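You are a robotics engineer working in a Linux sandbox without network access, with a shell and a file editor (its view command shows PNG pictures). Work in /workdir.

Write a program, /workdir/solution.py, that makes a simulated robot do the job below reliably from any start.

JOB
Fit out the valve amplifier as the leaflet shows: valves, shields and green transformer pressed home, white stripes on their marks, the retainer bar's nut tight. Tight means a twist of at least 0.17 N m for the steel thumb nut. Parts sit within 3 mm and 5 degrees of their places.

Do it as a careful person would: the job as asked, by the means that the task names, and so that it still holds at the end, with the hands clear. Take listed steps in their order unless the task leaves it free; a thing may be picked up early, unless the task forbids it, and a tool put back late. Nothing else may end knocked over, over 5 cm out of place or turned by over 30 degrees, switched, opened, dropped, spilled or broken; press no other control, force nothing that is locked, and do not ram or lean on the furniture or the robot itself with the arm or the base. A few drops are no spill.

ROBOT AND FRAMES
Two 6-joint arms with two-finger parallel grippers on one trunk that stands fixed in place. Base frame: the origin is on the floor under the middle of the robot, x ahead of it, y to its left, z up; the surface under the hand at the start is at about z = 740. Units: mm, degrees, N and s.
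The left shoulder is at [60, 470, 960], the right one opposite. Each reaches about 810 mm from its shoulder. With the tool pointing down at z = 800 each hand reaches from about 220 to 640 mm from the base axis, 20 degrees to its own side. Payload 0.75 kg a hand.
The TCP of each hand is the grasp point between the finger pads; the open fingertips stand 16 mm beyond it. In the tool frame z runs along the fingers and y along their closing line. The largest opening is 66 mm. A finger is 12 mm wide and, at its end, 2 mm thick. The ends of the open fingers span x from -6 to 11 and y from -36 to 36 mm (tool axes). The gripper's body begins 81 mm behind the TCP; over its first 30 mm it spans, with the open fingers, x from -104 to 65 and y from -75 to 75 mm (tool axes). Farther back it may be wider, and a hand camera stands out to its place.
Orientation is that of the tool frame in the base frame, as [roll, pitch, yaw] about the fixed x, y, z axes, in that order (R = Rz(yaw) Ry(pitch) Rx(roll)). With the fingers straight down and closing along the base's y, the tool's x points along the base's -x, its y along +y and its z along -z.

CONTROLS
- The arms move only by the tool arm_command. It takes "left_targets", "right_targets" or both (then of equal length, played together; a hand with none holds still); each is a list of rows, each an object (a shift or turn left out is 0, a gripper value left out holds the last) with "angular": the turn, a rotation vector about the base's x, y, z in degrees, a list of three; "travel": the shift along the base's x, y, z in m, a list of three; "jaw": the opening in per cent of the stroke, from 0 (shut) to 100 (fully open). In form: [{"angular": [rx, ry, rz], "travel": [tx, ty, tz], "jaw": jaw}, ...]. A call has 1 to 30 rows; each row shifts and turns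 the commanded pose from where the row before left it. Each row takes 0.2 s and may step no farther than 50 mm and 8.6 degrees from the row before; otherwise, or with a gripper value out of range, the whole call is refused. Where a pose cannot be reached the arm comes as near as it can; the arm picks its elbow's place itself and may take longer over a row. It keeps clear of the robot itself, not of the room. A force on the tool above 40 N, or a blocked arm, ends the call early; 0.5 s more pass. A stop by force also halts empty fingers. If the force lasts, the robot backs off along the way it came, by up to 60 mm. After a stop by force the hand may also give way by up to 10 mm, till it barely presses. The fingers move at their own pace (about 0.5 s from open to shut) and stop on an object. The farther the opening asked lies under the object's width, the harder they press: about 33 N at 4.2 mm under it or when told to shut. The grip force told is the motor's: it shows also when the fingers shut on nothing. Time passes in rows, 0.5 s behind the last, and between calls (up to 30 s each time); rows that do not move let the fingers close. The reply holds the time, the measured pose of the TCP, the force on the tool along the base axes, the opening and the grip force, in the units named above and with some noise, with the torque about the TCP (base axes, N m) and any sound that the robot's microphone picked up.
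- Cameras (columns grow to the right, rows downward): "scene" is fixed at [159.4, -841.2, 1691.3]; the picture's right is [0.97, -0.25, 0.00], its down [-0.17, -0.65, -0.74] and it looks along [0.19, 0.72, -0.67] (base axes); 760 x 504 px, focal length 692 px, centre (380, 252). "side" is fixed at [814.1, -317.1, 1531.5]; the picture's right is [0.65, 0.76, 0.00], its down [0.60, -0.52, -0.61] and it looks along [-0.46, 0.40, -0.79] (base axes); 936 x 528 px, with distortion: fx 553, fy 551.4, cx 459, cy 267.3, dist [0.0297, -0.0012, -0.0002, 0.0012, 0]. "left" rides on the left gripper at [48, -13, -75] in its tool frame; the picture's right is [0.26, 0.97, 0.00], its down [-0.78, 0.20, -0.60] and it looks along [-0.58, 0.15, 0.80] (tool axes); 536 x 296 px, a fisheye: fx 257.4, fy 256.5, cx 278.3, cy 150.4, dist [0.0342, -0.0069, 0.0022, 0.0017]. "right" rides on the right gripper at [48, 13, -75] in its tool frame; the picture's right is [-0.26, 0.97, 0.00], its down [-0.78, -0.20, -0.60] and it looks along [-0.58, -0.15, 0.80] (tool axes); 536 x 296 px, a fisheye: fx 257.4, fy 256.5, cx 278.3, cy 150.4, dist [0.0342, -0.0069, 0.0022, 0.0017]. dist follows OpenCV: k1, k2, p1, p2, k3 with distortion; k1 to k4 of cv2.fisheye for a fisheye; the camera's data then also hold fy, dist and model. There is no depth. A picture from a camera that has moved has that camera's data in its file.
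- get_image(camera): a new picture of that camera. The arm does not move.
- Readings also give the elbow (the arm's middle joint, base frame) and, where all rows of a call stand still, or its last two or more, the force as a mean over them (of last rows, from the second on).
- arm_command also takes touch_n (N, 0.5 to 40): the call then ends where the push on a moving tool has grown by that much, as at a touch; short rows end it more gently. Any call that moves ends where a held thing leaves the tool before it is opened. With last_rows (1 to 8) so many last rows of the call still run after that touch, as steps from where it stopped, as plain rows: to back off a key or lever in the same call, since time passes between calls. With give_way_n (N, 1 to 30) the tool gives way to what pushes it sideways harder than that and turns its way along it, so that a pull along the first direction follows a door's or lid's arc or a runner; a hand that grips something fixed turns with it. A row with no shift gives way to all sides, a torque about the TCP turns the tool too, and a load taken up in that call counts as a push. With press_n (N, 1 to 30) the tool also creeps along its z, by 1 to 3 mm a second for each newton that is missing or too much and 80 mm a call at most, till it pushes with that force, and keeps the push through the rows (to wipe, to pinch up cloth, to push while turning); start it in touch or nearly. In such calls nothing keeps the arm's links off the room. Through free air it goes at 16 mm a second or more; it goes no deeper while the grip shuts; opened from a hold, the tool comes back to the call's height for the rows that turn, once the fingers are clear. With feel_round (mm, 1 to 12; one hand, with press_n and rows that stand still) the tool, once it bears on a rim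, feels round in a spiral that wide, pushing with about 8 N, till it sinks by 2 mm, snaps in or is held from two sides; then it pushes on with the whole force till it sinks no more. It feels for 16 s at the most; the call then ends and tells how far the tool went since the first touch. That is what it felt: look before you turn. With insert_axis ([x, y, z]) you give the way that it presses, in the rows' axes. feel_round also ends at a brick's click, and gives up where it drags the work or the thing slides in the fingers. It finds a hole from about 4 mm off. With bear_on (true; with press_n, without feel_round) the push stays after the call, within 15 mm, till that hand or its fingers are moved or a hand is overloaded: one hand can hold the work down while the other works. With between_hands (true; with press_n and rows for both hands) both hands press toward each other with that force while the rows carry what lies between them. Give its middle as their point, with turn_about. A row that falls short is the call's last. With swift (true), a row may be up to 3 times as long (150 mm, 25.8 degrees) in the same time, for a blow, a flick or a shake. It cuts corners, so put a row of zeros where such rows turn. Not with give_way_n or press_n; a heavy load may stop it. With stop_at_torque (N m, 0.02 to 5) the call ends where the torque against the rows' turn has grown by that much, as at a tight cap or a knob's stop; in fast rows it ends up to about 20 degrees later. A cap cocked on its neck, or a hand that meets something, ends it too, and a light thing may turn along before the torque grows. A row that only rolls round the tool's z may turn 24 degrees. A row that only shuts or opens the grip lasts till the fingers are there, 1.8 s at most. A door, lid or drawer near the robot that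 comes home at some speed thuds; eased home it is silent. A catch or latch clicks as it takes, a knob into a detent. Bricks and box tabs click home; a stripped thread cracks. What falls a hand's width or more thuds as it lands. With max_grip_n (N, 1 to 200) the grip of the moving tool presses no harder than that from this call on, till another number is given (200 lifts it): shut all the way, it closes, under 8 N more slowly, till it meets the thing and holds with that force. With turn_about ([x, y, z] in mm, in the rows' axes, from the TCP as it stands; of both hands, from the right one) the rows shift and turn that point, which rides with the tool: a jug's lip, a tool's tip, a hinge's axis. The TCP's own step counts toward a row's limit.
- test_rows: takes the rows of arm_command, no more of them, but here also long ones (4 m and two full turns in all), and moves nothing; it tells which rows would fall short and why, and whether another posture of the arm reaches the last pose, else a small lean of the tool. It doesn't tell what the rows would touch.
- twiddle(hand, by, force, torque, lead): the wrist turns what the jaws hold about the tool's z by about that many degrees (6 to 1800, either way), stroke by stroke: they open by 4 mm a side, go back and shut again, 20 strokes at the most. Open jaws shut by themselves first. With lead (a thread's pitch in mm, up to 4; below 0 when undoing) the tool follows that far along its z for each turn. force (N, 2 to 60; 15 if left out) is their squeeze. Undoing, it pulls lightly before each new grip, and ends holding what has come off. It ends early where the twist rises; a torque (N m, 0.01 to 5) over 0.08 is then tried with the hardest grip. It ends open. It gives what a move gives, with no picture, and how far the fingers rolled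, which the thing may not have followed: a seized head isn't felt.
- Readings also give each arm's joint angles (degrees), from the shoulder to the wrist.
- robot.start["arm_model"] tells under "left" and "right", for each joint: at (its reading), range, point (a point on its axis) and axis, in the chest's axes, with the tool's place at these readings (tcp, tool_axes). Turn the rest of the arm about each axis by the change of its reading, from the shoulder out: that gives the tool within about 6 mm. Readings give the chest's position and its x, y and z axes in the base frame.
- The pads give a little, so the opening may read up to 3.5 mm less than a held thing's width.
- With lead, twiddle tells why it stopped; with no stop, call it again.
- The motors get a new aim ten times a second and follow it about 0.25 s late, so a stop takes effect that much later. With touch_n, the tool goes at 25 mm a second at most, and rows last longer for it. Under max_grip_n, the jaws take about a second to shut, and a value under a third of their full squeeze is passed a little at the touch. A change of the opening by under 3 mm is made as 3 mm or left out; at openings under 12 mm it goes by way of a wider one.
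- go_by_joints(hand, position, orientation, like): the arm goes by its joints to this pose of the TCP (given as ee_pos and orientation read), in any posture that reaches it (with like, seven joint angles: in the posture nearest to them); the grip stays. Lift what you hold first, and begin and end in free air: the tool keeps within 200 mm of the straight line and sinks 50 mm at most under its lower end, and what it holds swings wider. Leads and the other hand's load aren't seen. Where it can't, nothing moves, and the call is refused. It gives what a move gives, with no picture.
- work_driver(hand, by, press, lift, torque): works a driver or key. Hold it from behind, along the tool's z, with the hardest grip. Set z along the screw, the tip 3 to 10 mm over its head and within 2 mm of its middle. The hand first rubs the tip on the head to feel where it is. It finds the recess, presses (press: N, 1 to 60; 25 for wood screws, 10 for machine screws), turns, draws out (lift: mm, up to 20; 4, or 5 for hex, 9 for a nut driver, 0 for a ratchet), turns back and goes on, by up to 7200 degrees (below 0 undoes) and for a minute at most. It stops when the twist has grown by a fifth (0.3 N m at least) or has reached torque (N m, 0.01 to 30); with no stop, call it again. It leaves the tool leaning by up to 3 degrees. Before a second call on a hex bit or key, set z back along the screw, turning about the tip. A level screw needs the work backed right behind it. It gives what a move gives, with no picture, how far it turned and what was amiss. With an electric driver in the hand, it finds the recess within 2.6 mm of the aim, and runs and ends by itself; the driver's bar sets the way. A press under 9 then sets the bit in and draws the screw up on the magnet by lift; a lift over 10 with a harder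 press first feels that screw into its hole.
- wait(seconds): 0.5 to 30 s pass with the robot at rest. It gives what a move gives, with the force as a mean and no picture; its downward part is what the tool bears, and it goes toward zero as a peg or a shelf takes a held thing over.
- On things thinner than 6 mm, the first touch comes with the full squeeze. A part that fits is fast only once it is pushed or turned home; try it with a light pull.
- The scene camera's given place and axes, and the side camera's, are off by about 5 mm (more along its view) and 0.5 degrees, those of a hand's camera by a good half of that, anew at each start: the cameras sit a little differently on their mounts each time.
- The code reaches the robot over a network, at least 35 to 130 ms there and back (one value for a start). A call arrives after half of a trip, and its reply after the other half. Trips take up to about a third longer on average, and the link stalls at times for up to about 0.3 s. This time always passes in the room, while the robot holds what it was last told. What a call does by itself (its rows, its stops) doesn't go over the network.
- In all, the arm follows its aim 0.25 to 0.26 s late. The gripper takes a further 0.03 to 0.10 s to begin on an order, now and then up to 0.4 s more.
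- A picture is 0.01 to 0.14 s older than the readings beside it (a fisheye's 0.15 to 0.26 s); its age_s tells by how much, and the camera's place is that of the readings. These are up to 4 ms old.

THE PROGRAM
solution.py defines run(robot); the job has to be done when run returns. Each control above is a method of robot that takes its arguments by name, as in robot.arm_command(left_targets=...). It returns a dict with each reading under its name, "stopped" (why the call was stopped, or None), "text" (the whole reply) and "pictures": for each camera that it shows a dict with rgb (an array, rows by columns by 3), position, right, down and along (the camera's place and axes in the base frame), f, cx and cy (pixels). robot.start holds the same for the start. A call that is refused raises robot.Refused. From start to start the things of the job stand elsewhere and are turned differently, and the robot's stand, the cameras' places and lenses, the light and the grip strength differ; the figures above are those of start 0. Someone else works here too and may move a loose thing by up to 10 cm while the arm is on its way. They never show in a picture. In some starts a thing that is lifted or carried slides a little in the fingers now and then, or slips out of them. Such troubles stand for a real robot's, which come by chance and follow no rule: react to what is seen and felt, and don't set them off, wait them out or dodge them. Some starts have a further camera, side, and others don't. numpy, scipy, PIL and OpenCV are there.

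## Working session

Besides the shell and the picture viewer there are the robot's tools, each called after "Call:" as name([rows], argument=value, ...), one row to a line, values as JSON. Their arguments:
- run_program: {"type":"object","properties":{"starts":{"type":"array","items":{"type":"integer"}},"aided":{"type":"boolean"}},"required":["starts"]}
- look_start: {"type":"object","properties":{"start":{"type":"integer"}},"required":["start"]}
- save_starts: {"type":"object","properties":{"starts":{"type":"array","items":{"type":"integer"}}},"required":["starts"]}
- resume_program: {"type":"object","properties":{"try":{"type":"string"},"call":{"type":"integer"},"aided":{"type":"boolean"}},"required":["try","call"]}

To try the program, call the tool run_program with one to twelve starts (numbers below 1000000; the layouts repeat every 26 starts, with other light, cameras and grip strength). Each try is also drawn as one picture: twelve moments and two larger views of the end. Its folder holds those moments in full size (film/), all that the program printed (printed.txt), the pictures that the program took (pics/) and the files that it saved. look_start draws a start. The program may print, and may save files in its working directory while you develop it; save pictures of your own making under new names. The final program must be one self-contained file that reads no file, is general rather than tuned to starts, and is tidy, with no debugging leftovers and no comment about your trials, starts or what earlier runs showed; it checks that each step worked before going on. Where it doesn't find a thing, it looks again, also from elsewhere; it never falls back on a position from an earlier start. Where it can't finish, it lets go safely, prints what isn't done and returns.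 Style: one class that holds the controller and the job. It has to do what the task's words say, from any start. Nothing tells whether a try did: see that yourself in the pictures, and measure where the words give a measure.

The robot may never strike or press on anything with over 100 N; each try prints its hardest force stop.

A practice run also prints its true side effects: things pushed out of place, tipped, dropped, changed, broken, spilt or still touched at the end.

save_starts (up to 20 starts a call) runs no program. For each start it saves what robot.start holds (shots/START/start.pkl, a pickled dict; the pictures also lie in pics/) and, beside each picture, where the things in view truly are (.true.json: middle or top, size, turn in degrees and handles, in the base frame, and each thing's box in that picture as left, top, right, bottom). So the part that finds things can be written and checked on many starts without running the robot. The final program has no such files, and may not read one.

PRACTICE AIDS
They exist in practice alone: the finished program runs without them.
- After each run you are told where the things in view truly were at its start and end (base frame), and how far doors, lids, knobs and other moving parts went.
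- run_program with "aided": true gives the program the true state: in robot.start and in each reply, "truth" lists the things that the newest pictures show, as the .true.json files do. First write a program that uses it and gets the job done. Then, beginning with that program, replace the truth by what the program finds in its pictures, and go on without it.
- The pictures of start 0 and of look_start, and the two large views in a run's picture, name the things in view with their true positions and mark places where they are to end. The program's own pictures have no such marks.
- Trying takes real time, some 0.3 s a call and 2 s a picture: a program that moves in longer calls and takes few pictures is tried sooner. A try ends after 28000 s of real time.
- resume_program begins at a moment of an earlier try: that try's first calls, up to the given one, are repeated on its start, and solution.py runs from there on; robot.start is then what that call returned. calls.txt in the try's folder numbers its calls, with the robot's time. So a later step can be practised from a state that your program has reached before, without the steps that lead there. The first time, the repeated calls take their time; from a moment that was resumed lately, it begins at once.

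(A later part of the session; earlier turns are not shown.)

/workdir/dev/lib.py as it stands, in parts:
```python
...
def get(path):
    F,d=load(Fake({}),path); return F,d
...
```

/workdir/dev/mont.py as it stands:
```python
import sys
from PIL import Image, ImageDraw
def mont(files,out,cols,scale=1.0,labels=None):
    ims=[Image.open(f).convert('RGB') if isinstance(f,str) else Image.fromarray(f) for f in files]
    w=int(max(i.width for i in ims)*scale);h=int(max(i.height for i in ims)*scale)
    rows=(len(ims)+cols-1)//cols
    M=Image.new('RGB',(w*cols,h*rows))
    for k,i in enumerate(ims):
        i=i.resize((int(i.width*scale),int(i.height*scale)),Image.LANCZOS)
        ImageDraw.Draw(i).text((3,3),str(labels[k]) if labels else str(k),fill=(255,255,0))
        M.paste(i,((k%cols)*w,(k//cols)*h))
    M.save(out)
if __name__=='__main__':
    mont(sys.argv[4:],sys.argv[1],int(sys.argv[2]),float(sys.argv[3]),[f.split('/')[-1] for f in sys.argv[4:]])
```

```bash
cd /workdir; cat src/50_plan* src/60_grasp* dev/harness.py dev/lib.py dev/build.py dev/e1.py dev/views.py
```

```text
    # ---------------------------------------------------------------- keeping clear

    @staticmethod
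    def finger_cloud(gap):
        """Points on the outline of both fingers in the tool frame."""
        points = []
        for z in (16, 11, 5, -2, -10, -19, -28, -37, -46, -56, -66):
            x0, x1, y0, y1 = (np.interp(-z, -FINGER_SECTIONS[:, 0], column) for column in FINGER_SECTIONS.T[1:])
            points += [(x, gap / 2 + y, z) for x in np.linspace(x0, x1, int((x1 - x0) / 11) + 2) for y in (y0, y1)]
        return np.vstack([points, np.array(points) * (1, -1, 1)])

    @staticmethod
    def body_cloud():
        """Points on the faces of the hand's body in the tool frame."""
        points = []
        for box in HAND_BOXES:
            low, high = np.array(box[::2], float), np.array(box[1::2], float)
            grid = np.stack(np.meshgrid(*(np.linspace(a, b, int((b - a) / 21) + 2) for a, b in zip(low, high))), -1).reshape(-1, 3)
            points.append(grid[np.any((grid == low) | (grid == high), axis=1)])
        return np.vstack(points)

    def solids(self, *without):
        """All that stands on the bench, as rows for `distance`."""
        rows = [part.solid for part in self.parts if not any(part is other for other in without)]
        return np.vstack([self.amp_solids(), *self.fixtures, *rows])

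    def room(self, points, solids):
        """Free room round each point: to the solids, the bench and the leaflets behind it."""
        behind = (self.back + 0.4 * (points[..., 2] - TABLE) - points[..., 0]) / 1.08
        room = np.minimum(np.minimum(points[..., 2] - TABLE + 3.0, behind), 40.0)
        low = points[..., 2] < solids[:, 6].max() + 40.0
        if low.any():
            spots = points[low]
            gaps = np.maximum(np.maximum(spots[:, :2].min(0) - solids[:, :2], solids[:, :2] - spots[:, :2].max(0)), 0.0)
            near = np.linalg.norm(gaps, axis=1) - np.hypot(solids[:, 3], solids[:, 4]) - solids[:, 5] < 40.0
            room[low] = np.minimum(room[low], self.distance(spots, solids[near]))
        return room

    def clearance(self, arm, places, axes, gap, solids, load=None):
        """Least free room of the fingers, a load, the hand and the forearm at each of these poses."""
        fingers = self.finger_cloud(gap)
        cloud = np.vstack([fingers, np.zeros((0, 3)) if load is None else load, self.body])
        margins = np.where(np.arange(len(cloud)) < len(cloud) - len(self.body), 0.0, 6.0)
        room = self.room((places[..., None, :] + cloud @ np.swapaxes(axes, -1, -2)).astype(np.float32), solids) - margins
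        wrist = places - axes[..., 2] * HAND
        forearm = wrist[..., None, :] + unit(arm.shoulder + 330.0 * UP - wrist)[..., None, :] * np.array([[20.0], [50.0], [85.0]])
        return np.minimum(room.min(-1), self.room(forearm - 32.0 * UP, solids).min(-1) - 15.0)

    def path_clearance(self, arm, path):
        """Clearance along a path of joint angles, with what the hand holds."""
        path = np.array([arm.joints, *path])
        fine = [a + (b - a) * share for a, b in zip(path, path[1:]) for share in (0.34, 0.67, 1.0)]
        places, axes = (np.array(column) for column in zip(*(self.tool_pose(arm, joints) for joints in [path[0], *fine])))
        return self.clearance(arm, places, axes, arm.gap, self.solids(arm.holds), arm.holds and arm.holds.cloud)

    def raised(self, arm, joints, height):
        """The same attitude with the tool no lower than this, drawn toward the shoulder as far as the reach asks."""
        place, axes = self.tool_pose(arm, joints)
        place = place + UP * max(height - place[2], 0.0)
        while self.inverse(arm, place, axes)[1] > 580.0:
            place = place + 5.0 * unit((arm.shoulder - place) * (1, 1, 0))
        return place, axes

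    def travel(self, arm, goal, rest=0):
        """Goes to these joint angles by the lowest way that keeps clear."""
        for other in self.arms.values():
            if other is not arm and -other.sign * self.tool_pose(other)[0][1] < 400.0:
                self.retire(other)
        best = (-np.inf, None)
        for height in (0.0, 860.0, 900.0, 935.0, 970.0, 1010.0, 1050.0):
            rise = self.straight(arm, *self.raised(arm, arm.joints, height), 30.0)
            fall = self.straight(arm, *self.raised(arm, goal, height), 30.0, goal)[::-1] + [goal]
            path = rise + self.swing(arm, fall[0], rise[-1]) + fall[1:]
            path = [joints for before, joints in zip([arm.joints] + path, path) if np.abs(joints - before).max() > 1e-3] or [goal]
            room = self.path_clearance(arm, path)
            steps = np.arange(len(room))
            wanted = np.minimum(np.minimum(room[0] - 1.0 + 0.6 * steps, room[-1] - 1.0 + 0.6 * steps[::-1]), 16.0)
            best = max(best, (np.min(room - wanted), path), key=lambda entry: entry[0])
            if best[0] >= 0.0:
                break
        if best[0] < -10.0:
            raise Trouble(f"the {arm.side} arm finds no free way")
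        self.follow(arm, best[1], rest=rest)

    def retire(self, arm):
        self.move(arm, *self.raised(arm, arm.joints, 1000.0), 35.0)
        self.park(arm)

    # ---------------------------------------------------------------- choosing grips

    @staticmethod
    def solid_of(kind, foot, frame):
        shape = SHAPES[kind]
        middle = foot + frame[:, 2] * shape.height / 2
        if kind == "bar":
            return np.array([*middle[:2], bearing(frame[:, 0]), BAR_HALF, shape.radius, 0.0, middle[2] + 4 + BAR_HALF * abs(frame[2, 0])])
        slant = np.hypot(*frame[:2, 2])
        top = middle[2] + abs(frame[2, 2]) * shape.height / 2 + slant * shape.radius
        return np.array([*middle[:2], bearing(frame[:, 2]), slant * max(shape.height - 1.4 * shape.radius, 0.0) / 2, 0.0, shape.radius, top])

    @staticmethod
    def cloud_of(kind):
        """Points on a part's surface in its own frame."""
        shape = SHAPES[kind]
        if kind == "bar":
            return np.array([(x, y, 0.0) for x in np.linspace(-BAR_HALF, BAR_HALF, 9) for y in (-shape.radius, 0.0, shape.radius)])
        return np.vstack([shape.radius * compass(np.arange(0.0, 360.0, 45.0)) + z * UP for z in np.linspace(0.0, shape.height, 5)])

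    def grip_table(self, arm, kind, foot, frame, solids, turns=None):
        """Tool poses round a part, by grip, lean and turn, and how well each one suits."""
        shape = SHAPES[kind]
        turns = np.arange(0.0, 360.0, 180.0 if kind == "bar" else 7.5) if turns is None else turns
        turned = frame @ spin(2, turns)
        spots = np.array([(along, 0.0, height) for along, height in shape.grips])
        axes = np.broadcast_to(turned @ attitude(0.0, LEANS)[:, None], (len(spots), len(LEANS), len(turns), 3, 3))
        places = foot + np.einsum("tij,gj->gti", turned, spots)[:, None] - axes @ (PAD[0], 0.0, shape.depth)
        joints, stretch = self.inverse(arm, places, axes)
        usable = (stretch < 597.0) & (axes[..., 2, 2] < -0.2) & np.all((joints > JOINT_LOW + 6.0) & (joints < JOINT_HIGH - 6.0), axis=-1)
        usable &= (joints[..., 4] > 12.0) & (np.abs(axes[..., 2, 1]) < 0.7)
        merit = np.full(usable.shape, -99.0)
        if usable.any():
            room = self.clearance(arm, places[usable], axes[usable], 2.0 * shape.radius + 11.0, solids)
            body = places[usable][:, None] + self.body @ np.swapaxes(axes[usable], -1, -2)
            room = np.minimum(room, self.distance(body.astype(np.float32), [self.solid_of(kind, foot, frame)]).min(-1) - 3.0)
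            merit[usable] = np.minimum(room, 9.0 + 0.1 * room)
            merit -= 0.2 * np.maximum(stretch - 565.0, 0.0) + 0.1 * np.maximum(28.0 - joints[..., 4], 0.0)
            merit -= 0.01 * np.maximum(np.abs(joints[..., 5]) - 90.0, 0.0) + 6.0 * np.abs(axes[..., 2, 1])
            merit -= (0.02 * np.abs(LEANS - 15.0))[:, None] + 0.5 * np.arange(len(spots))[:, None, None]
        return Record(arm=arm, merit=merit, places=places, axes=axes, turns=turns, foot=foot, frame=frame)

    def grip_tables(self, kind, foot, frame, solids):
        return [self.grip_table(arm, kind, foot, frame, solids) for arm in self.arms.values()]

    @staticmethod
    def best_move(sources, targets):
        """The best grip with which one hand can both take a part and put it."""
        moves = []
        for source, target in zip(sources, targets):
            taking, putting = source.merit.max(-1), target.merit.max(-1)
            merit = 0.9 * np.minimum(taking, putting) + 0.1 * np.maximum(taking, putting)
            index = np.unravel_index(merit.argmax(), merit.shape)
            moves.append(Record(merit=merit[index], arm=source.arm, index=index, source=source, target=target))
        return max(moves, key=lambda move: move.merit)
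import pickle, time, traceback, os
np.set_printoptions(precision=2, suppress=True, linewidth=170)
class Spy:
    def __init__(s, robot, first=0):
        s.r = robot; s.start = robot.start; s.Refused = robot.Refused; s.n = first; s.log = []; s.trace = None; s.truth = robot.start.get('truth')
    def __getattr__(s, name):
        def call(**kw):
            o = getattr(s.r, name)(**kw); s.n += 1
            if 'heard' in o.get('text', ''): print('   HEARD', s.n, [l for l in o['text'].split('\n') if 'heard' in l])
            if s.trace and name == 'arm_command': s.trace(o)
            if o.get('truth'): s.truth = o['truth']
            s.log.append((s.n, name, kw, {k: v for k, v in o.items() if k != 'pictures'}))
            return o
        return call
def slim(F, views):
    for v in views:
        v.layers = {}
def dump(F, name, **extra):
    d = {k: v for k, v in F.__dict__.items() if k != 'robot'}
    class P(pickle.Pickler):
        def reducer_override(self, o):
            if type(o) is Record and hasattr(o, 'layers'):
                st = dict(o.__dict__); st['layers'] = {}; st['rgb'] = None if not getattr(o, 'keep', True) else o.rgb.astype(np.float16)
                return Record, (), st
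            return NotImplemented
    P(open(name + '.pkl', 'wb')).dump(dict(state=d, call=F.robot.n, **extra))
    print('dump', name, 'call', F.robot.n, 't', F.reply['t'])
def load(robot, path):
    d = pickle.load(open(path, 'rb')); F = Fitter.__new__(Fitter); F.__dict__.update(d['state']); F.robot = Spy(robot, d['call'])
    for a in F.arms.values():
        if not hasattr(a, 'aim'): a.aim = a.joints + a.lead; a.slid = np.zeros(6)
    for v in list(d.get('views', [])) + [s.view for s in F.sightings]:
        if v.rgb is not None: v.rgb = v.rgb.astype(np.float32)
    return F, d
def truth_things(s):
    import glob, json
    th = {}
    for f in glob.glob(f'/workdir/shots/{s%26}/pics/*.true.json'):
        for t in json.load(open(f))['things']: th[(t['name'], tuple(t['centre']))] = t
    return list(th.values())
def from_truth(F, s):
    th = truth_things(s); a = [t for t in th if t['name'] == 'valve amplifier'][0]
    off = F.on_amp(0, 1, DECK)[:2] - a['centre'][:2]; F.parts = []; F.fixtures = []; F.body = F.body_cloud(); F.back = 680.
    for t in th:
        k = {'large valve': 'large', 'small valve': 'small', 'green transformer': 'green', 'valve shield': 'shield', 'steel thumb nut': 'nut', 'retainer bar': 'bar'}.get(t['name'])
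        c = np.array(t['centre'], float) + [*off, 0]; z = t['size']
        if k and k != 'bar': F.parts.append(Record(kind=k, c=c, t=t, solid=np.array([*c[:2], 0, 0, 0, z[0] / 2 if t['tilt'] < 45 else 30, t['foot_top_z'][1]])))
        elif k: F.parts.append(Record(kind=k, c=c, t=t, solid=np.array([*c[:2], t['yaw'], z[0] / 2, z[1] / 2, 0, t['foot_top_z'][1]])))
        elif t['name'] != 'valve amplifier': F.fixtures.append(np.array([*c[:2], t['yaw'], z[0] / 2, z[1] / 2, 0, t['foot_top_z'][1]]))
def recal(F):
    old = F.sightings; F.sightings = []
    for g in old: F.add_sighting(F.sight_amp(g.view, F.amp, (4, 2), (4, 2, 1.5)))
    F.calibrate(); F.calibrate()
def near(F, x, y): return min(F.parts, key=lambda p: np.hypot(p.c[0] - x, p.c[1] - y))
def closeup(F, arm, target, turn, lean, dist, off=22):
    target = np.array(target, float); axes = attitude(bearing(target - arm.shoulder) + turn, lean)
    for d in np.arange(dist, 300, 8.):
        place = target - axes @ (d * np.array([-np.sin(np.radians(off)), 0, np.cos(np.radians(off))]) + (48, 0, -75))
        if F.inverse(arm, place, axes)[1] < 580 and F.clearance(arm, place, axes, arm.gap, F.solids(arm.holds), arm.holds and arm.holds.cloud) > 12:
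            return F.joints_for(arm, place, axes)
def show(F, arm, tag=''):
    p, A = F.tool_pose(arm); r = F.reply; s = arm.side
    extra = [l for l in r['text'].split('\n') if not any(k in l for k in ('_ee_pos', '_orientation', '_force', '_torque', '_gripper', 'joint angles', '_elbow', 'chest', 'mean force', 'joints allow', 'stopped in')) and not l.startswith('t:')]
    print(f'{tag:10s} #{F.robot.n} t{r["t"]:.1f} pad', p + A @ PAD, 'lean %.1f roll %.1f head %.1f' % (np.degrees(np.arccos(-A[2, 2])), np.degrees(A[2, 1]), bearing(A[:, 1]) - 90), 'F', np.array(r[s + '_force']), 'tq %.1f %.1f Tz %.2f Tt %.2f' % (*tq_of(F, arm)[1:3], r[s + '_torque'][2], r[s + '_torque'] @ A[:, 2]), 'gap', arm.gap, r[s + '_gripper_force'], r['stopped'] or '', ' | '.join(extra))
def at(point, axes): return np.array(point, float) - axes @ PAD, axes
def lead_for(F, arm, force, point, joints=None):
    joints = arm.joints if joints is None else joints
    _, _, pts, dirs = F.forward(arm, joints + F.offsets(arm, joints))
    tq = np.sum(dirs * np.cross(point - pts, force), axis=1) / 1000
    return tq / STIFFNESS + np.clip(tq / STIFFNESS * 3, -FRICTION, FRICTION)
def tru(F, name):
    F.robot.get_image(camera='side')
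    c = min((F.tool_pose(a)[0] for a in F.arms.values()), key=lambda p: p[2])
    for t in sorted([t for t in F.robot.truth if name in t['name']], key=lambda t: np.linalg.norm(t['centre'] - c))[:1]: print('   truth', t['name'], t['centre'], t['yaw'], t['tilt'], t['foot_top_z'])
def cloud_for(arm, F, c, r, z0, z1):
    p, A = F.tool_pose(arm); pts = np.vstack([F.circle((c[0], c[1], z), r, 8)[0] for z in np.linspace(z0, z1, 5)]); return (pts - p) @ A
def slopes_of(F, arm, point):
    _, _, pts, dirs = F.forward(arm, arm.joints + F.offsets(arm, arm.joints))
    return np.radians(np.cross(dirs, point - pts).T)
def fine_change(F, arm, point, shift):
    S = slopes_of(F, arm, point) * (1, 1, 0, 1, 1, 0)
    return np.linalg.solve(S.T @ S + np.diag([0.05, 0.05, 1, 0.2, 0.05, 1]), S.T @ shift)
def bear(F, arm, point, base, force):
    tq = np.degrees(slopes_of(F, arm, point)).T @ (-UP * force) / 1000
    return base + tq / STIFFNESS + FRICTION * (0, 1, 0, 0, 0, 0)
def true_of(F, name, c):
    F.robot.get_image(camera='side')
    return sorted([t for t in F.robot.truth if name in t['name']], key=lambda t: np.linalg.norm(np.array(t['centre'][:2]) - c[:2]))[0]
def xpick(F, arm, p, heading, lean, h, gap, views, r):
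    c = p.c[:2]; A = attitude(heading, lean); foot, top = p.t['foot_top_z']
    F.travel(arm, F.joints_for(arm, *at([*c, top + 30], A))); F.set_jaw(arm, gap)
    F.move(arm, *at([*c, foot + h], A)); F.settle(arm, PAD, np.array([*c, foot + h])); show(F, arm, 'at'); views.append(F.look(arm))
    F.set_jaw(arm, 0); show(F, arm, 'shut'); views.append(F.look(arm))
    p.cloud = cloud_for(arm, F, c, r, foot, top); arm.holds = p; h = F.spot(arm)[2] - foot
    F.move(arm, *at([*c, foot + h + 60], A)); show(F, arm, 'up'); views.append(F.look(arm))
    return h
def xseek(F, arm, s, G, drop=2.5, calls=8, force=2.5, grow=1.2, r0=1.0):
    base = arm.joints + fine_change(F, arm, s, G - F.spot(arm) - 2.5 * UP)
    F.send(arm, [bear(F, arm, s, base, 1.5)], rest=2); out = [F.spot(arm) - G]; k = 0
    while F.spot(arm)[2] > G[2] - drop and k < calls:
        aims = []
        for u in np.arange(4 * k, 4 * k + 4) + 1:
            ch = fine_change(F, arm, s, (r0 + u / 12 * grow) * compass(np.array(u * 30.)))
            aims.append(bear(F, arm, s, base, force) + ch + np.sign(ch) * FRICTION * (1, 0, 0, 1, 1, 0) * .7)
        F.send(arm, aims); k += 1; out.append(F.spot(arm) - G)
    print('   seek', *[o.round(1) for o in out])
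def xpress(F, arm, s, name, forces=(4, 8, 12, 15, 18, 21, 24, 27, 30)):
    base = arm.joints.copy()
    for f in forces:
        F.send(arm, [bear(F, arm, s, base, f)], rest=2); show(F, arm, f'f{f}')
        if 'heard' in F.reply['text'] or F.reply['stopped']: break
    tru(F, name)
    F.send(arm, [arm.joints], rest=2); show(F, arm, 'relax')
def parts_from_truth(F):
    for p in F.parts:
        t = p.t; p.frame = spin(2, t['yaw']); p.foot = np.array([*p.c[:2], t['foot_top_z'][0]]); p.solid = F.solid_of(p.kind, p.foot, p.frame); p.home = None
def xmove(F, p, foot, frame, views, skip=()):
    so = F.solids(p); src = F.grip_tables(p.kind, p.foot, p.frame, so)
    so2 = F.solids(p, *skip); so2 = so2[(np.hypot(*(so2[:, :2] - foot[:2]).T) > 2) | (so2[:, 6] < 803) | (p.kind == 'bar')]
    dst = F.grip_tables(p.kind, foot, frame, so2); m = F.best_move(src, dst); arm = m.arm; sh = SHAPES[p.kind]
    i, j = m.source.merit[m.index].argmax(), m.target.merit[m.index].argmax()
    P, A = m.source.places[m.index][i], m.source.axes[m.index][i]; P2, A2 = m.target.places[m.index][j], m.target.axes[m.index][j]
    print(p.kind, arm.side, 'merit %.1f' % m.merit, sh.grips[m.index[0]], LEANS[m.index[1]], bearing(A[:, 1]) - 90, bearing(A2[:, 1]) - 90)
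    pad = np.array([PAD[0], 0, sh.depth])
    F.travel(arm, F.joints_for(arm, *F.raised(arm, F.joints_for(arm, P, A), P[2] + sh.height - sh.grips[m.index[0]][1] + 30))); F.set_jaw(arm, 2 * sh.radius + 16); views.append(F.look(arm))
    F.move(arm, P + 6 * UP, A); F.settle(arm, pad, P + A @ pad); show(F, arm, 'at'); views.append(F.look(arm))
    F.set_jaw(arm, 0); show(F, arm, 'shut'); views.append(F.look(arm))
    P, A1 = F.tool_pose(arm); p.cloud = (p.foot + F.cloud_of(p.kind) @ p.frame.T - P) @ A1; arm.holds = p
    p.infoot = (p.foot - P) @ A1; p.infoot[1] = 0
    F.move(arm, *F.raised(arm, arm.joints, P[2] + 50)); views.append(F.look(arm))
    return arm, A2
def xhover(F, arm, p, goal, A, views, name, up=25):
    F.travel(arm, F.joints_for(arm, goal + up * UP - A @ p.infoot, A), rest=2); views.append(F.look(arm))
    F.move(arm, goal + 4 * UP - A @ p.infoot, A); F.settle(arm, p.infoot, goal + 3 * UP, 0.4); show(F, arm, 'near'); views.append(F.look(arm)); tru(F, name)
    return F.spot(arm) - 3 * UP
def xdone(F, arm, p, foot, frame, views, name):
    F.set_jaw(arm, 2 * SHAPES[p.kind].radius + 12); arm.holds = None; p.foot, p.frame = foot, frame; p.solid = F.solid_of(p.kind, foot, frame); views.append(F.look(arm))
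    F.move(arm, *F.raised(arm, arm.joints, p.solid[6] + 40)); tru(F, name); views.append(F.look(arm))
def orbit(F, arm, centre, angle, step=5., rise=0., start=None):
    joints = arm.joints if start is None else start; P, A = F.tool_pose(arm, joints); path = []
    n = int(abs(angle) / step) + 1
    for u in np.arange(1, n + 1) / n:
        R = spin(2, angle * u); joints = F.joints_for(arm, centre + R @ (P - centre) + UP * rise * u, R @ A, joints); path.append(joints)
    return path
def xset(F, arm, p, foot, A, views, name):
    G = xhover(F, arm, p, foot, A, views, name)
    for k in range(4):
        pass; show(F, arm, 'down')
        if F.spot(arm)[2] < G[2] + .7: break
    tru(F, name); F.send(arm, [arm.joints]); xdone(F, arm, p, foot, np.eye(3), views, name)
def xinsert(F, arm, p, q, A, views, name, press=True):
    s = F.on_amp(*q, RIM + 1); G = xhover(F, arm, p, s, A, views, name)
    xseek(F, arm, s, G); show(F, arm, 'sought'); tru(F, name); views.append(F.look(arm))
    if press: xpress(F, arm, s, name)

def tracer(F, arm):
    def t(o):
        keep = (arm.joints, F.reply); F.take_readings(o); show(F, arm, '  .'); arm.joints, F.reply = keep
    F.robot.trace = t

def tq_of(F, arm):
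    P, A, pts, dirs = F.forward(arm, arm.joints); r = F.reply
    return -np.sum(dirs * (np.array(r[arm.side + '_torque']) + np.cross(P - 200 * A[:, 2] - pts, r[arm.side + '_force']) / 1000), 1)
import sys,os,pickle,time,json,glob
sys.path.insert(0,os.path.dirname(os.path.abspath(__file__)))
import build
open('/tmp/core_%d.py'%os.getpid(),'w').write(build.core())
exec(compile(build.core(),'/tmp/core_%d.py'%os.getpid(),'exec'))
from mont import mont
np.set_printoptions(precision=2, suppress=True, linewidth=170)
class Fake:
    Refused=Exception
    def __init__(s,start): s.start=start
def things(s):
    th={}
    for f in glob.glob(f'/workdir/shots/{s%26}/pics/*.true.json'):
        for t in json.load(open(f))['things']: th[(t['name'],tuple(t['centre']))]=t
    return list(th.values())
def draw(view,pts,col=(0,255,255),im=None,k=3):
    if im is None: im=cv2.resize(np.clip(view.rgb,0,255).astype(np.uint8),None,fx=k,fy=k,interpolation=cv2.INTER_CUBIC)
    for p in np.reshape(pts,(-1,2)):
        if np.all(np.abs(p)<5000): cv2.circle(im,tuple(np.rint((p+.5)*k-.5).astype(int).tolist()),1,col,-1)
    return im
exec(open(os.path.dirname(os.path.abspath(__file__))+'/harness.py').read())
def get(path):
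    F,d=load(Fake({}),path); return F,d
def slab(views,O,U,W,ur,vr,res,grid=10,gamma=.65):
    uu,vv=np.meshgrid(np.arange(*ur,res),np.arange(vr[1],vr[0],-res)); P=np.array(O,float)+uu[...,None]*U+vv[...,None]*W; ims=[]
    for v in views:
        uv=Fitter.project(v,P).astype(np.float32); ims.append(cv2.remap(v.rgb,uv[...,0],uv[...,1],cv2.INTER_CUBIC))
    im=(255*np.clip(np.median(ims,0)/255,0,1)**gamma).astype(np.uint8).copy()
    if not grid: return im
    for g in range(int(np.ceil(ur[0]/grid))*grid,int(ur[1]),grid):
        x=int(round((g-ur[0])/res)); cv2.putText(im,str(g),(x-8,12),0,.3,(0,255,255))
        for g2 in range(int(np.ceil(vr[0]/grid))*grid,int(vr[1]),grid): cv2.circle(im,(x,int(round((vr[1]-g2)/res))),1,(0,255,255),-1)
    for g in range(int(np.ceil(vr[0]/grid))*grid,int(vr[1]),grid): cv2.putText(im,str(g),(1,int(round((vr[1]-g)/res))+3),0,.3,(0,255,255))
    return im
def sideview(v,P,w,zr,res,z0=740,**k):
    d=np.r_[P[:2],0]-v.place; U=unit(np.array([d[1],-d[0],0])); return slab([v],[P[0],P[1],z0],U,UP,(-w,w),zr,res,**k)
def save(im,path='/tmp/m.png'): cv2.imwrite(path,np.ascontiguousarray(im[...,::-1]))
import glob,sys,os
root=os.path.dirname(os.path.abspath(__file__))+'/..'
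def core(): return ''.join(open(f).read() for f in sorted(glob.glob(root+'/src/[0-8]*.py')))
if __name__=='__main__':
    tail=open(root+'/dev/harness.py').read()+''.join(open(f).read() for f in sys.argv[1:]) if len(sys.argv)>1 else open(root+'/src/99_run.py').read()
    open(root+'/solution.py','w').write(core().rstrip()+'\n\n\n'+tail)
    compile(open(root+'/solution.py').read(),'solution.py','exec')
def run(robot):
    F = Fitter(Spy(robot)); t = time.time()
    views = F.survey()
    print('amp', F.amp[0], bearing(F.amp[1][:, 0]), len(F.sightings), F.calibrate().std(), time.time() - t)
    for a in F.arms.values(): print(a.error)
    dump(F, 'survey', views=views, log=F.robot.log)
    print(os.getcwd(), os.path.exists('/workdir/dev'))
import sys; sys.path.insert(0,'/workdir/dev')
from lib import *
F,d=get(sys.argv[1]); V=d['views']
mont([(255*np.clip(v.rgb/255,0,1)**.75).astype(np.uint8)[:240,110:450] for v in V],'/tmp/m.png',4,1.4)
```

```bash
cd /workdir; cat dev/survey.txt | head -120; ls runs | tail -40; df -h /workdir | tail -1; cat dev/mont.py; cat dev/e13.py
```

```text
== start 0 {'scene': (504, 760, 692), 'right': (296, 536, 257), 'left': (296, 536, 257), 'side': (528, 936, 553)} [ 159.4 -841.2 1691.3] [326.7, 137.1, 1043.1] [307.3, -176.8, 1070.8]
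    green transformer [393.0, -161.0, 781.0] [33.0, 33.0, 61.0] -65.0 0 [751.0, 812.0] 
    large valve [610.0, -66.0, 787.0] [33.0, 33.0, 95.0] -35.0 0 [740.0, 835.0] 
    large valve [622.0, -154.0, 787.0] [33.0, 33.0, 95.0] 85.0 0 [740.0, 835.0] 
    retainer bar [317.0, -125.0, 756.0] [112.0, 34.0, 8.0] -80.0 0 [752.0, 760.0] 
    small valve [271.0, -24.0, 768.0] [21.0, 21.0, 56.0] -52.0 0 [740.0, 796.0] 
    small valve [561.0, -206.0, 768.0] [21.0, 21.0, 56.0] 65.0 0 [740.0, 796.0] 
    small valve [604.0, -13.0, 768.0] [21.0, 21.0, 56.0] -164.0 0 [740.0, 796.0] 
    steel thumb nut [263.0, 230.0, 747.0] [24.0, 24.0, 14.0] -92.0 0 [740.0, 754.0] 
    valve amplifier [461.0, 57.0, 822.0] [224.0, 150.0, 165.0] -93.0 0 [740.0, 905.0] 
    valve shield [309.0, 85.0, 773.0] [28.0, 28.0, 66.0] 87.0 0 [740.0, 806.0] 
    valve shield [326.0, 140.0, 773.0] [28.0, 28.0, 66.0] -177.0 0 [740.0, 806.0] 
    valve shield [342.0, 202.0, 773.0] [28.0, 28.0, 66.0] 31.0 0 [740.0, 806.0] 
    wooden rest [317.0, -125.0, 746.0] [48.0, 39.0, 12.0] 10.0 0 [740.0, 752.0] 
== start 1 {'scene': (504, 760, 650), 'right': (296, 536, 257), 'left': (296, 536, 257), 'side': (528, 936, 709)} [ 217.7 -652.5 1369.8] [418.5, 243.2, 1004.2] [282.4, -66.4, 1060.1]
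    green transformer [614.0, -61.0, 770.0] [33.0, 33.0, 61.0] 165.0 0 [740.0, 801.0] 
    large valve [468.0, -111.0, 798.0] [33.0, 33.0, 95.0] -125.0 0 [751.0, 846.0] 
    large valve [543.0, -111.0, 798.0] [33.0, 33.0, 95.0] -40.0 0 [751.0, 846.0] 
    retainer bar [312.0, -110.0, 756.0] [112.0, 34.0, 8.0] -100.0 0 [752.0, 760.0] 
    small valve [356.0, 67.0, 768.0] [21.0, 21.0, 56.0] 139.0 0 [740.0, 796.0] 
    small valve [377.0, -154.0, 768.0] [21.0, 21.0, 56.0] 110.0 0 [740.0, 796.0] 
    small valve [555.0, 6.0, 751.0] [21.0, 21.0, 56.0] -25.0 90 [737.0, 765.0] 
    steel thumb nut [359.0, 255.0, 747.0] [24.0, 24.0, 14.0] -136.0 0 [740.0, 754.0] 
    valve amplifier [495.0, 150.0, 822.0] [224.0, 150.0, 165.0] 76.0 0 [740.0, 905.0] 
    valve shield [304.0, 124.0, 773.0] [28.0, 28.0, 66.0] -176.0 0 [740.0, 806.0] 
    valve shield [304.0, 202.0, 773.0] [28.0, 28.0, 66.0] -27.0 0 [740.0, 806.0] 
    valve shield [309.0, 38.0, 773.0] [28.0, 28.0, 66.0] -170.0 0 [740.0, 806.0] 
== start 2 {'scene': (504, 760, 513), 'right': (296, 536, 257), 'left': (296, 536, 257), 'side': (528, 936, 709)} [ 811.5  462.5 1556.1] [448.6, 345.3, 1041.2] [350.1, -52.1, 1028.0]
    green transformer [559.0, 168.0, 770.0] [33.0, 33.0, 61.0] 176.0 0 [740.0, 801.0] 
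    large valve [493.0, -62.0, 798.0] [33.0, 33.0, 95.0] -127.0 0 [751.0, 846.0] 
    large valve [568.0, -65.0, 798.0] [33.0, 33.0, 95.0] -42.0 0 [751.0, 846.0] 
    retainer bar [312.0, -29.0, 756.0] [112.0, 34.0, 8.0] -100.0 0 [752.0, 760.0] 
    small valve [267.0, -33.0, 768.0] [21.0, 21.0, 56.0] -159.0 0 [740.0, 796.0] 
    small valve [294.0, 184.0, 768.0] [21.0, 21.0, 56.0] -124.0 0 [740.0, 796.0] 
    small valve [376.0, -21.0, 768.0] [21.0, 21.0, 56.0] 171.0 0 [740.0, 796.0] 
    steel thumb nut [427.0, 303.0, 747.0] [24.0, 24.0, 14.0] -64.0 0 [740.0, 754.0] 
    valve amplifier [445.0, 156.0, 822.0] [224.0, 150.0, 165.0] -89.0 0 [740.0, 905.0] 
    valve shield [273.0, 99.0, 773.0] [28.0, 28.0, 66.0] 140.0 0 [740.0, 806.0] 
    valve shield [325.0, 134.0, 773.0] [28.0, 28.0, 66.0] -92.0 0 [740.0, 806.0] 
    valve shield [607.0, 78.0, 773.0] [28.0, 28.0, 66.0] 80.0 0 [740.0, 806.0] 
== start 3 {'scene': (504, 760, 692), 'right': (296, 536, 257), 'left': (296, 536, 257), 'side': (528, 936, 709)} [ 238.1  752.6 1364.1] [309.9, 171.3, 1065.1] [341.1, -94.7, 1024.0]
    green transformer [656.0, -10.0, 770.0] [33.0, 33.0, 61.0] -88.0 0 [740.0, 801.0] 
    large valve [310.0, 113.0, 787.0] [33.0, 33.0, 95.0] -59.0 0 [740.0, 835.0] 
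    large valve [341.0, -179.0, 787.0] [33.0, 33.0, 95.0] 89.0 0 [740.0, 835.0] 
    retainer bar [335.0, -82.0, 756.0] [112.0, 34.0, 8.0] -85.0 0 [752.0, 760.0] 
    small valve [640.0, 157.0, 782.0] [21.0, 21.0, 56.0] 90.0 0 [754.0, 810.0] 
    small valve [651.0, -103.0, 768.0] [21.0, 21.0, 56.0] 14.0 0 [740.0, 796.0] 
    small valve [678.0, -163.0, 768.0] [21.0, 21.0, 56.0] 33.0 0 [740.0, 796.0] 
    steel thumb nut [635.0, 158.0, 747.0] [24.0, 24.0, 14.0] 36.0 0 [740.0, 754.0] 
    valve amplifier [502.0, 114.0, 822.0] [224.0, 150.0, 165.0] -89.0 0 [740.0, 905.0] 
    valve rack [518.0, -81.0, 751.0] [110.0, 210.0, 22.0] -90.0 0 [740.0, 762.0] 
    valve shield [348.0, 191.0, 773.0] [28.0, 28.0, 66.0] 162.0 0 [740.0, 806.0] 
    valve shield [363.0, 247.0, 773.0] [28.0, 28.0, 66.0] 140.0 0 [740.0, 806.0] 
    valve shield [370.0, 15.0, 773.0] [28.0, 28.0, 66.0] 42.0 0 [740.0, 806.0] 
    wooden rest [335.0, -82.0, 746.0] [48.0, 39.0, 12.0] 5.0 0 [740.0, 752.0] 
== start 4 {'scene': (504, 760, 684), 'right': (296, 536, 257), 'left': (296, 536, 257), 'side': (528, 936, 641)} [ 131.1 -657.9 1521.5] [333.8, 118.7, 1002.2] [262.5, -123.0, 1077.7]
    green transformer [390.0, -205.0, 781.0] [33.0, 33.0, 61.0] -69.0 0 [751.0, 812.0] 
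    large valve [577.0, -50.0, 787.0] [33.0, 33.0, 95.0] -12.0 0 [740.0, 835.0] 
    large valve [623.0, -200.0, 787.0] [33.0, 33.0, 95.0] -35.0 0 [740.0, 835.0] 
    retainer bar [311.0, -213.0, 756.0] [112.0, 34.0, 8.0] -95.0 0 [752.0, 760.0] 
    small valve [269.0, -30.0, 768.0] [21.0, 21.0, 56.0] 47.0 0 [740.0, 796.0] 
    small valve [323.0, -129.0, 750.0] [21.0, 21.0, 56.0] -164.0 90 [738.0, 763.0] 
    small valve [573.0, 5.0, 768.0] [21.0, 21.0, 56.0] -175.0 0 [740.0, 796.0] 
    steel thumb nut [285.0, -86.0, 747.0] [24.0, 24.0, 14.0] 180.0 0 [740.0, 754.0] 
    valve amplifier [443.0, 32.0, 822.0] [224.0, 150.0, 165.0] -89.0 0 [740.0, 905.0] 
    valve shield [306.0, 76.0, 773.0] [28.0, 28.0, 66.0] -37.0 0 [740.0, 806.0] 
    valve shield [318.0, 21.0, 773.0] [28.0, 28.0, 66.0] 84.0 0 [740.0, 806.0] 
    valve shield [338.0, -73.0, 773.0] [28.0, 28.0, 66.0] 17.0 0 [740.0, 806.0] 
== start 5 {'scene': (504, 760, 689), 'right': (296, 536, 257), 'left': (296, 536, 257), 'side': (528, 936, 709)} [ 207.3 -655.9 1539.2] [333.1, 119.9, 980.5] [270.6, -104.4, 1076.9]
    green transformer [393.0, -261.0, 781.0] [33.0, 33.0, 61.0] -65.0 0 [751.0, 812.0] 
    large valve [259.0, -131.0, 787.0] [33.0, 33.0, 95.0] -158.0 0 [740.0, 835.0] 
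    large valve [321.0, -64.0, 787.0] [33.0, 33.0, 95.0] -115.0 0 [740.0, 835.0] 
    retainer bar [302.0, -235.0, 756.0] [112.0, 34.0, 8.0] -93.0 0 [752.0, 760.0] 
    small valve [345.0, -204.0, 768.0] [21.0, 21.0, 56.0] 36.0 0 [740.0, 796.0] 
    small valve [355.0, -124.0, 782.0] [21.0, 21.0, 56.0] 151.0 0 [754.0, 810.0] 
    small valve [591.0, -159.0, 768.0] [21.0, 21.0, 56.0] -48.0 0 [740.0, 796.0] 
    steel thumb nut [351.0, -121.0, 747.0] [24.0, 24.0, 14.0] 106.0 0 [740.0, 754.0] 
    valve amplifier [471.0, -9.0, 822.0] [224.0, 150.0, 165.0] 88.0 0 [740.0, 905.0] 
    valve shield [275.0, 159.0, 773.0] [28.0, 28.0, 66.0] 63.0 0 [740.0, 806.0] 
    valve shield [278.0, -7.0, 773.0] [28.0, 28.0, 66.0] -10.0 0 [740.0, 806.0] 
    valve shield [330.0, 54.0, 773.0] [28.0, 28.0, 66.0] 132.0 0 [740.0, 806.0] 
== start 6 {'scene': (504, 760, 692), 'right': (296, 536, 257), 'left': (296, 536, 257), 'side': (528, 936, 622)} [  96.   746.7 1344.7] [343.7, 238.8, 1043.4] [352.1, -32.1, 978.1]
    green transformer [449.0, -80.0, 781.0] [33.0, 33.0, 61.0] -73.0 0 [751.0, 812.0] 
    large valve [313.0, 41.0, 787.0] [33.0, 33.0, 95.0] -3.0 0 [740.0, 835.0] 
    large valve [647.0, 65.0, 787.0] [33.0, 33.0, 95.0] 175.0 0 [740.0, 835.0] 
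    retainer bar [341.0, -123.0, 756.0] [112.0, 34.0, 8.0] -88.0 0 [752.0, 760.0] 
    small valve [394.0, -23.0, 751.0] [21.0, 21.0, 56.0] 39.0 90 [736.0, 765.0] 
    small valve [406.0, -135.0, 750.0] [21.0, 21.0, 56.0] 92.0 90 [736.0, 765.0] 
    small valve [611.0, -5.0, 750.0] [21.0, 21.0, 56.0] 80.0 90 [736.0, 765.0] 
    steel thumb nut [362.0, 26.0, 747.0] [24.0, 24.0, 14.0] 74.0 0 [740.0, 754.0] 
    valve amplifier [526.0, 155.0, 822.0] [224.0, 150.0, 165.0] -85.0 0 [740.0, 905.0] 
    valve rack [528.0, -61.0, 751.0] [110.0, 210.0, 22.0] -98.0 0 [740.0, 762.0] 
    valve shield [349.0, 184.0, 773.0] [28.0, 28.0, 66.0] 149.0 0 [740.0, 806.0] 
    valve shield [368.0, 260.0, 773.0] [28.0, 28.0, 66.0] 15.0 0 [740.0, 806.0] 
    valve shield [403.0, 75.0, 773.0] [28.0, 28.0, 66.0] 41.0 0 [740.0, 806.0] 
    wooden rest [341.0, -123.0, 746.0] [48.0, 39.0, 12.0] 2.0 0 [740.0, 752.0] 
== start 7 {'scene': (504, 760, 621), 'right': (296, 536, 257), 'left': (296, 536, 257), 'side': (528, 936, 562)} [ 180.8  657.5 1449.9] [296.2, 194.1, 1097.6] [346.8, -71.4, 1004.7]
    green transformer [383.0, -124.0, 781.0] [33.0, 33.0, 61.0] -63.0 0 [751.0, 812.0] 
    large valve [333.0, 33.0, 787.0] [33.0, 33.0, 95.0] 1.0 0 [740.0, 835.0] 
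    large valve [611.0, -95.0, 787.0] [33.0, 33.0, 95.0] 159.0 0 [740.0, 835.0] 
    mixer faceplate [465.0, -275.0, 751.0] [170.0, 256.0, 23.0] -88.0 0 [740.0, 763.0] 
    retainer bar [290.0, -72.0, 756.0] [112.0, 34.0, 8.0] -93.0 0 [752.0, 760.0] 
    small valve [286.0, 40.0, 768.0] [21.0, 21.0, 56.0] 45.0 0 [740.0, 796.0] 
    small valve [299.0, -174.0, 768.0] [21.0, 21.0, 56.0] -128.0 0 [740.0, 796.0] 
    small valve [321.0, 139.0, 768.0] [21.0, 21.0, 56.0] 172.0 0 [740.0, 796.0] 
    steel thumb nut [282.0, 16.0, 747.0] [24.0, 24.0, 14.0] 136.0 0 [740.0, 754.0] 
    valve amplifier [483.0, 169.0, 822.0] [224.0, 150.0, 165.0] 170.0 0 [740.0, 905.0] 
    valve rack [456.0, -91.0, 751.0] [110.0, 210.0, 22.0] -88.0 0 [740.0, 762.0] 
    valve shield [312.0, 264.0, 773.0] [28.0, 28.0, 66.0] 1.0 0 [740.0, 806.0] 
    valve shield [418.0, 15.0, 773.0] [28.0, 28.0, 66.0] 97.0 0 [740.0, 806.0] 
    valve shield [581.0, 10.0, 773.0] [28.0, 28.0, 66.0] -50.0 0 [740.0, 806.0] 
    wooden rest [290.0, -72.0, 746.0] [48.0, 39.0, 12.0] -3.0 0 [740.0, 752.0] 
== start 8 {'scene': (504, 760, 692), 'right': (296, 536, 257), 'left': (296, 536, 257), 'side': (528, 936, 709)} [ 816.1 -660.3 1839. ] [308.8, 172.7, 1056.5] [377.2, -181.0, 1012.5]
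    green transformer [388.0, -162.0, 781.0] [33.0, 33.0, 61.0] -59.0 0 [751.0, 812.0] 
    large valve [462.0, -154.0, 798.0] [33.0, 33.0, 95.0] -119.0 0 [751.0, 846.0] 
    large valve [615.0, -150.0, 787.0] [33.0, 33.0, 95.0] -179.0 0 [740.0, 835.0] 
    mixer faceplate [465.0, -325.0, 751.0] [170.0, 256.0, 23.0] -88.0 0 [740.0, 763.0] 
    retainer bar [299.0, -119.0, 756.0] [112.0, 34.0, 8.0] -102.0 0 [752.0, 760.0] 
    small valve [285.0, -219.0, 768.0] [21.0, 21.0, 56.0] 179.0 0 [740.0, 796.0] 
    small valve [298.0, -21.0, 768.0] [21.0, 21.0, 56.0] 35.0 0 [740.0, 796.0] 
002_start1
004_start0
005_start0
006_start0
006_start1
007_start0
007_start1
007_start4
007_start6
008_start0
009_start0
010_start0
011_start0
012_start0
013_start0
014_start0
015_start0
016_start0
017_start0
018_start0
019_start0
020_start0
021_start0
022_start0
023_start0
024_start0
025_start0
026_start0
027_start0
028_start0
029_start0
030_start0
/dev/vda        252G  2.5G   79G   3% /
import sys
from PIL import Image, ImageDraw
def mont(files,out,cols,scale=1.0,labels=None):
    ims=[Image.open(f).convert('RGB') if isinstance(f,str) else Image.fromarray(f) for f in files]
    w=int(max(i.width for i in ims)*scale);h=int(max(i.height for i in ims)*scale)
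    rows=(len(ims)+cols-1)//cols
    M=Image.new('RGB',(w*cols,h*rows))
    for k,i in enumerate(ims):
        i=i.resize((int(i.width*scale),int(i.height*scale)),Image.LANCZOS)
        ImageDraw.Draw(i).text((3,3),str(labels[k]) if labels else str(k),fill=(255,255,0))
        M.paste(i,((k%cols)*w,(k//cols)*h))
    M.save(out)
if __name__=='__main__':
    mont(sys.argv[4:],sys.argv[1],int(sys.argv[2]),float(sys.argv[3]),[f.split('/')[-1] for f in sys.argv[4:]])
def run(robot):
    F, d = load(robot, '/workdir/runs/029_start0/on.pkl'); views = []; arm = F.arms['left']; p = arm.holds; A = d['A']
    F.relax(arm); F.set_jaw(arm, 38); arm.holds = None
    c = F.on_amp(*POST, POST_TOP) + (1.0, 1.6, 0); pad = np.array([3, 0, 12.]); z = 897.5 + 10
    T = F.grip_table(arm, 'nut', np.array([*c[:2], 892.]), np.eye(3), F.solids(p))
    for l in range(14, 26, 1): print(LEANS[l], T.turns[T.merit[0, l] > 0], T.merit[0, l].max().round(1))
    for k in range(26):
        h = bearing(F.tool_pose(arm)[1][:, 1]) - 90
        path = []; n = 16; j = arm.joints
        for u in np.arange(1, n + 1) / n:
            A = attitude(h + wrap(0 - h) * u, 35); j = F.joints_for(arm, np.array([*c[:2], z + 1 + 3 * np.sin(np.pi * u)]) - A @ pad, A, j); path.append(j)
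        F.follow(arm, path, rest=1); n0 = F.robot.n; F.settle(arm, pad, np.array([*c[:2], z]), 0.8); e = F.spot(arm, pad) - (*c[:2], z); n0 = F.robot.n - n0
        F.set_jaw(arm, 0); g = arm.gap; out = []
        for part in range(2):
            F.follow(arm, F.orbit(arm, c, -50), rest=1); r = F.reply; A = F.tool_pose(arm)[1]
            out += [r['left_torque'][2], r['left_torque'] @ A[:, 2], *(F.spot(arm, pad) - (*c[:2], z))]
        F.set_jaw(arm, 38)
        t = true_of(F, 'nut', c); z = t['foot_top_z'][0] + 10.3
        print(k, n0, e.round(1), g, np.round(out, 2), t['yaw'], t['centre'], t['foot_top_z'], 'amp', true_of(F, 'amplifier', c)['yaw'] if k % 4 == 0 else '')
        if k > 2 and abs(wrap(t['yaw'] - yaw)) < 60: break
        yaw = t['yaw']
    dump(F, 'tight', views=[F.look(arm)])
```

View /workdir/start0/pics/000_scene.png

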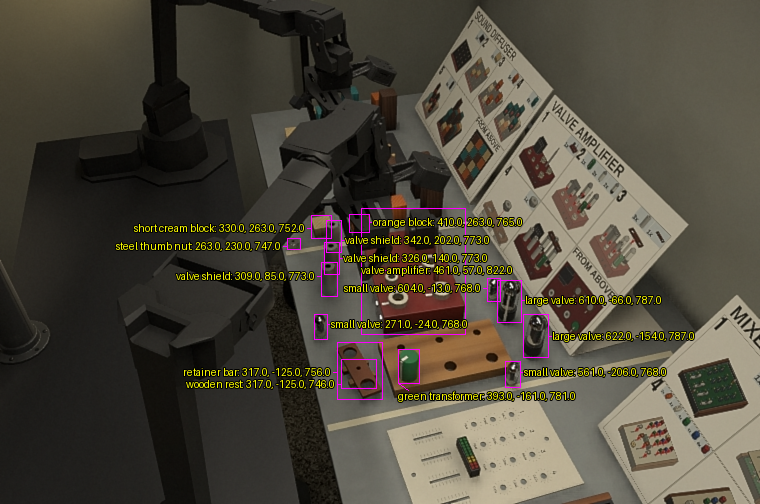

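```bash
cd /workdir; cat > dev/sv.py <<'E'
import sys; sys.path.insert(0,'/workdir/dev')
from lib import *
F,d=get(sys.argv[1]); V=d['views']
idx=[int(a) for a in sys.argv[4:]] or range(len(V))
mont([(255*np.clip(V[i].rgb/255,0,1)**.8).astype(np.uint8) for i in idx],'/tmp/m.png',int(sys.argv[2]),float(sys.argv[3]),list(idx))
E
python3 dev/sv.py runs/007_start6/survey.pkl 4 0.93
```

```text
(no output)
```

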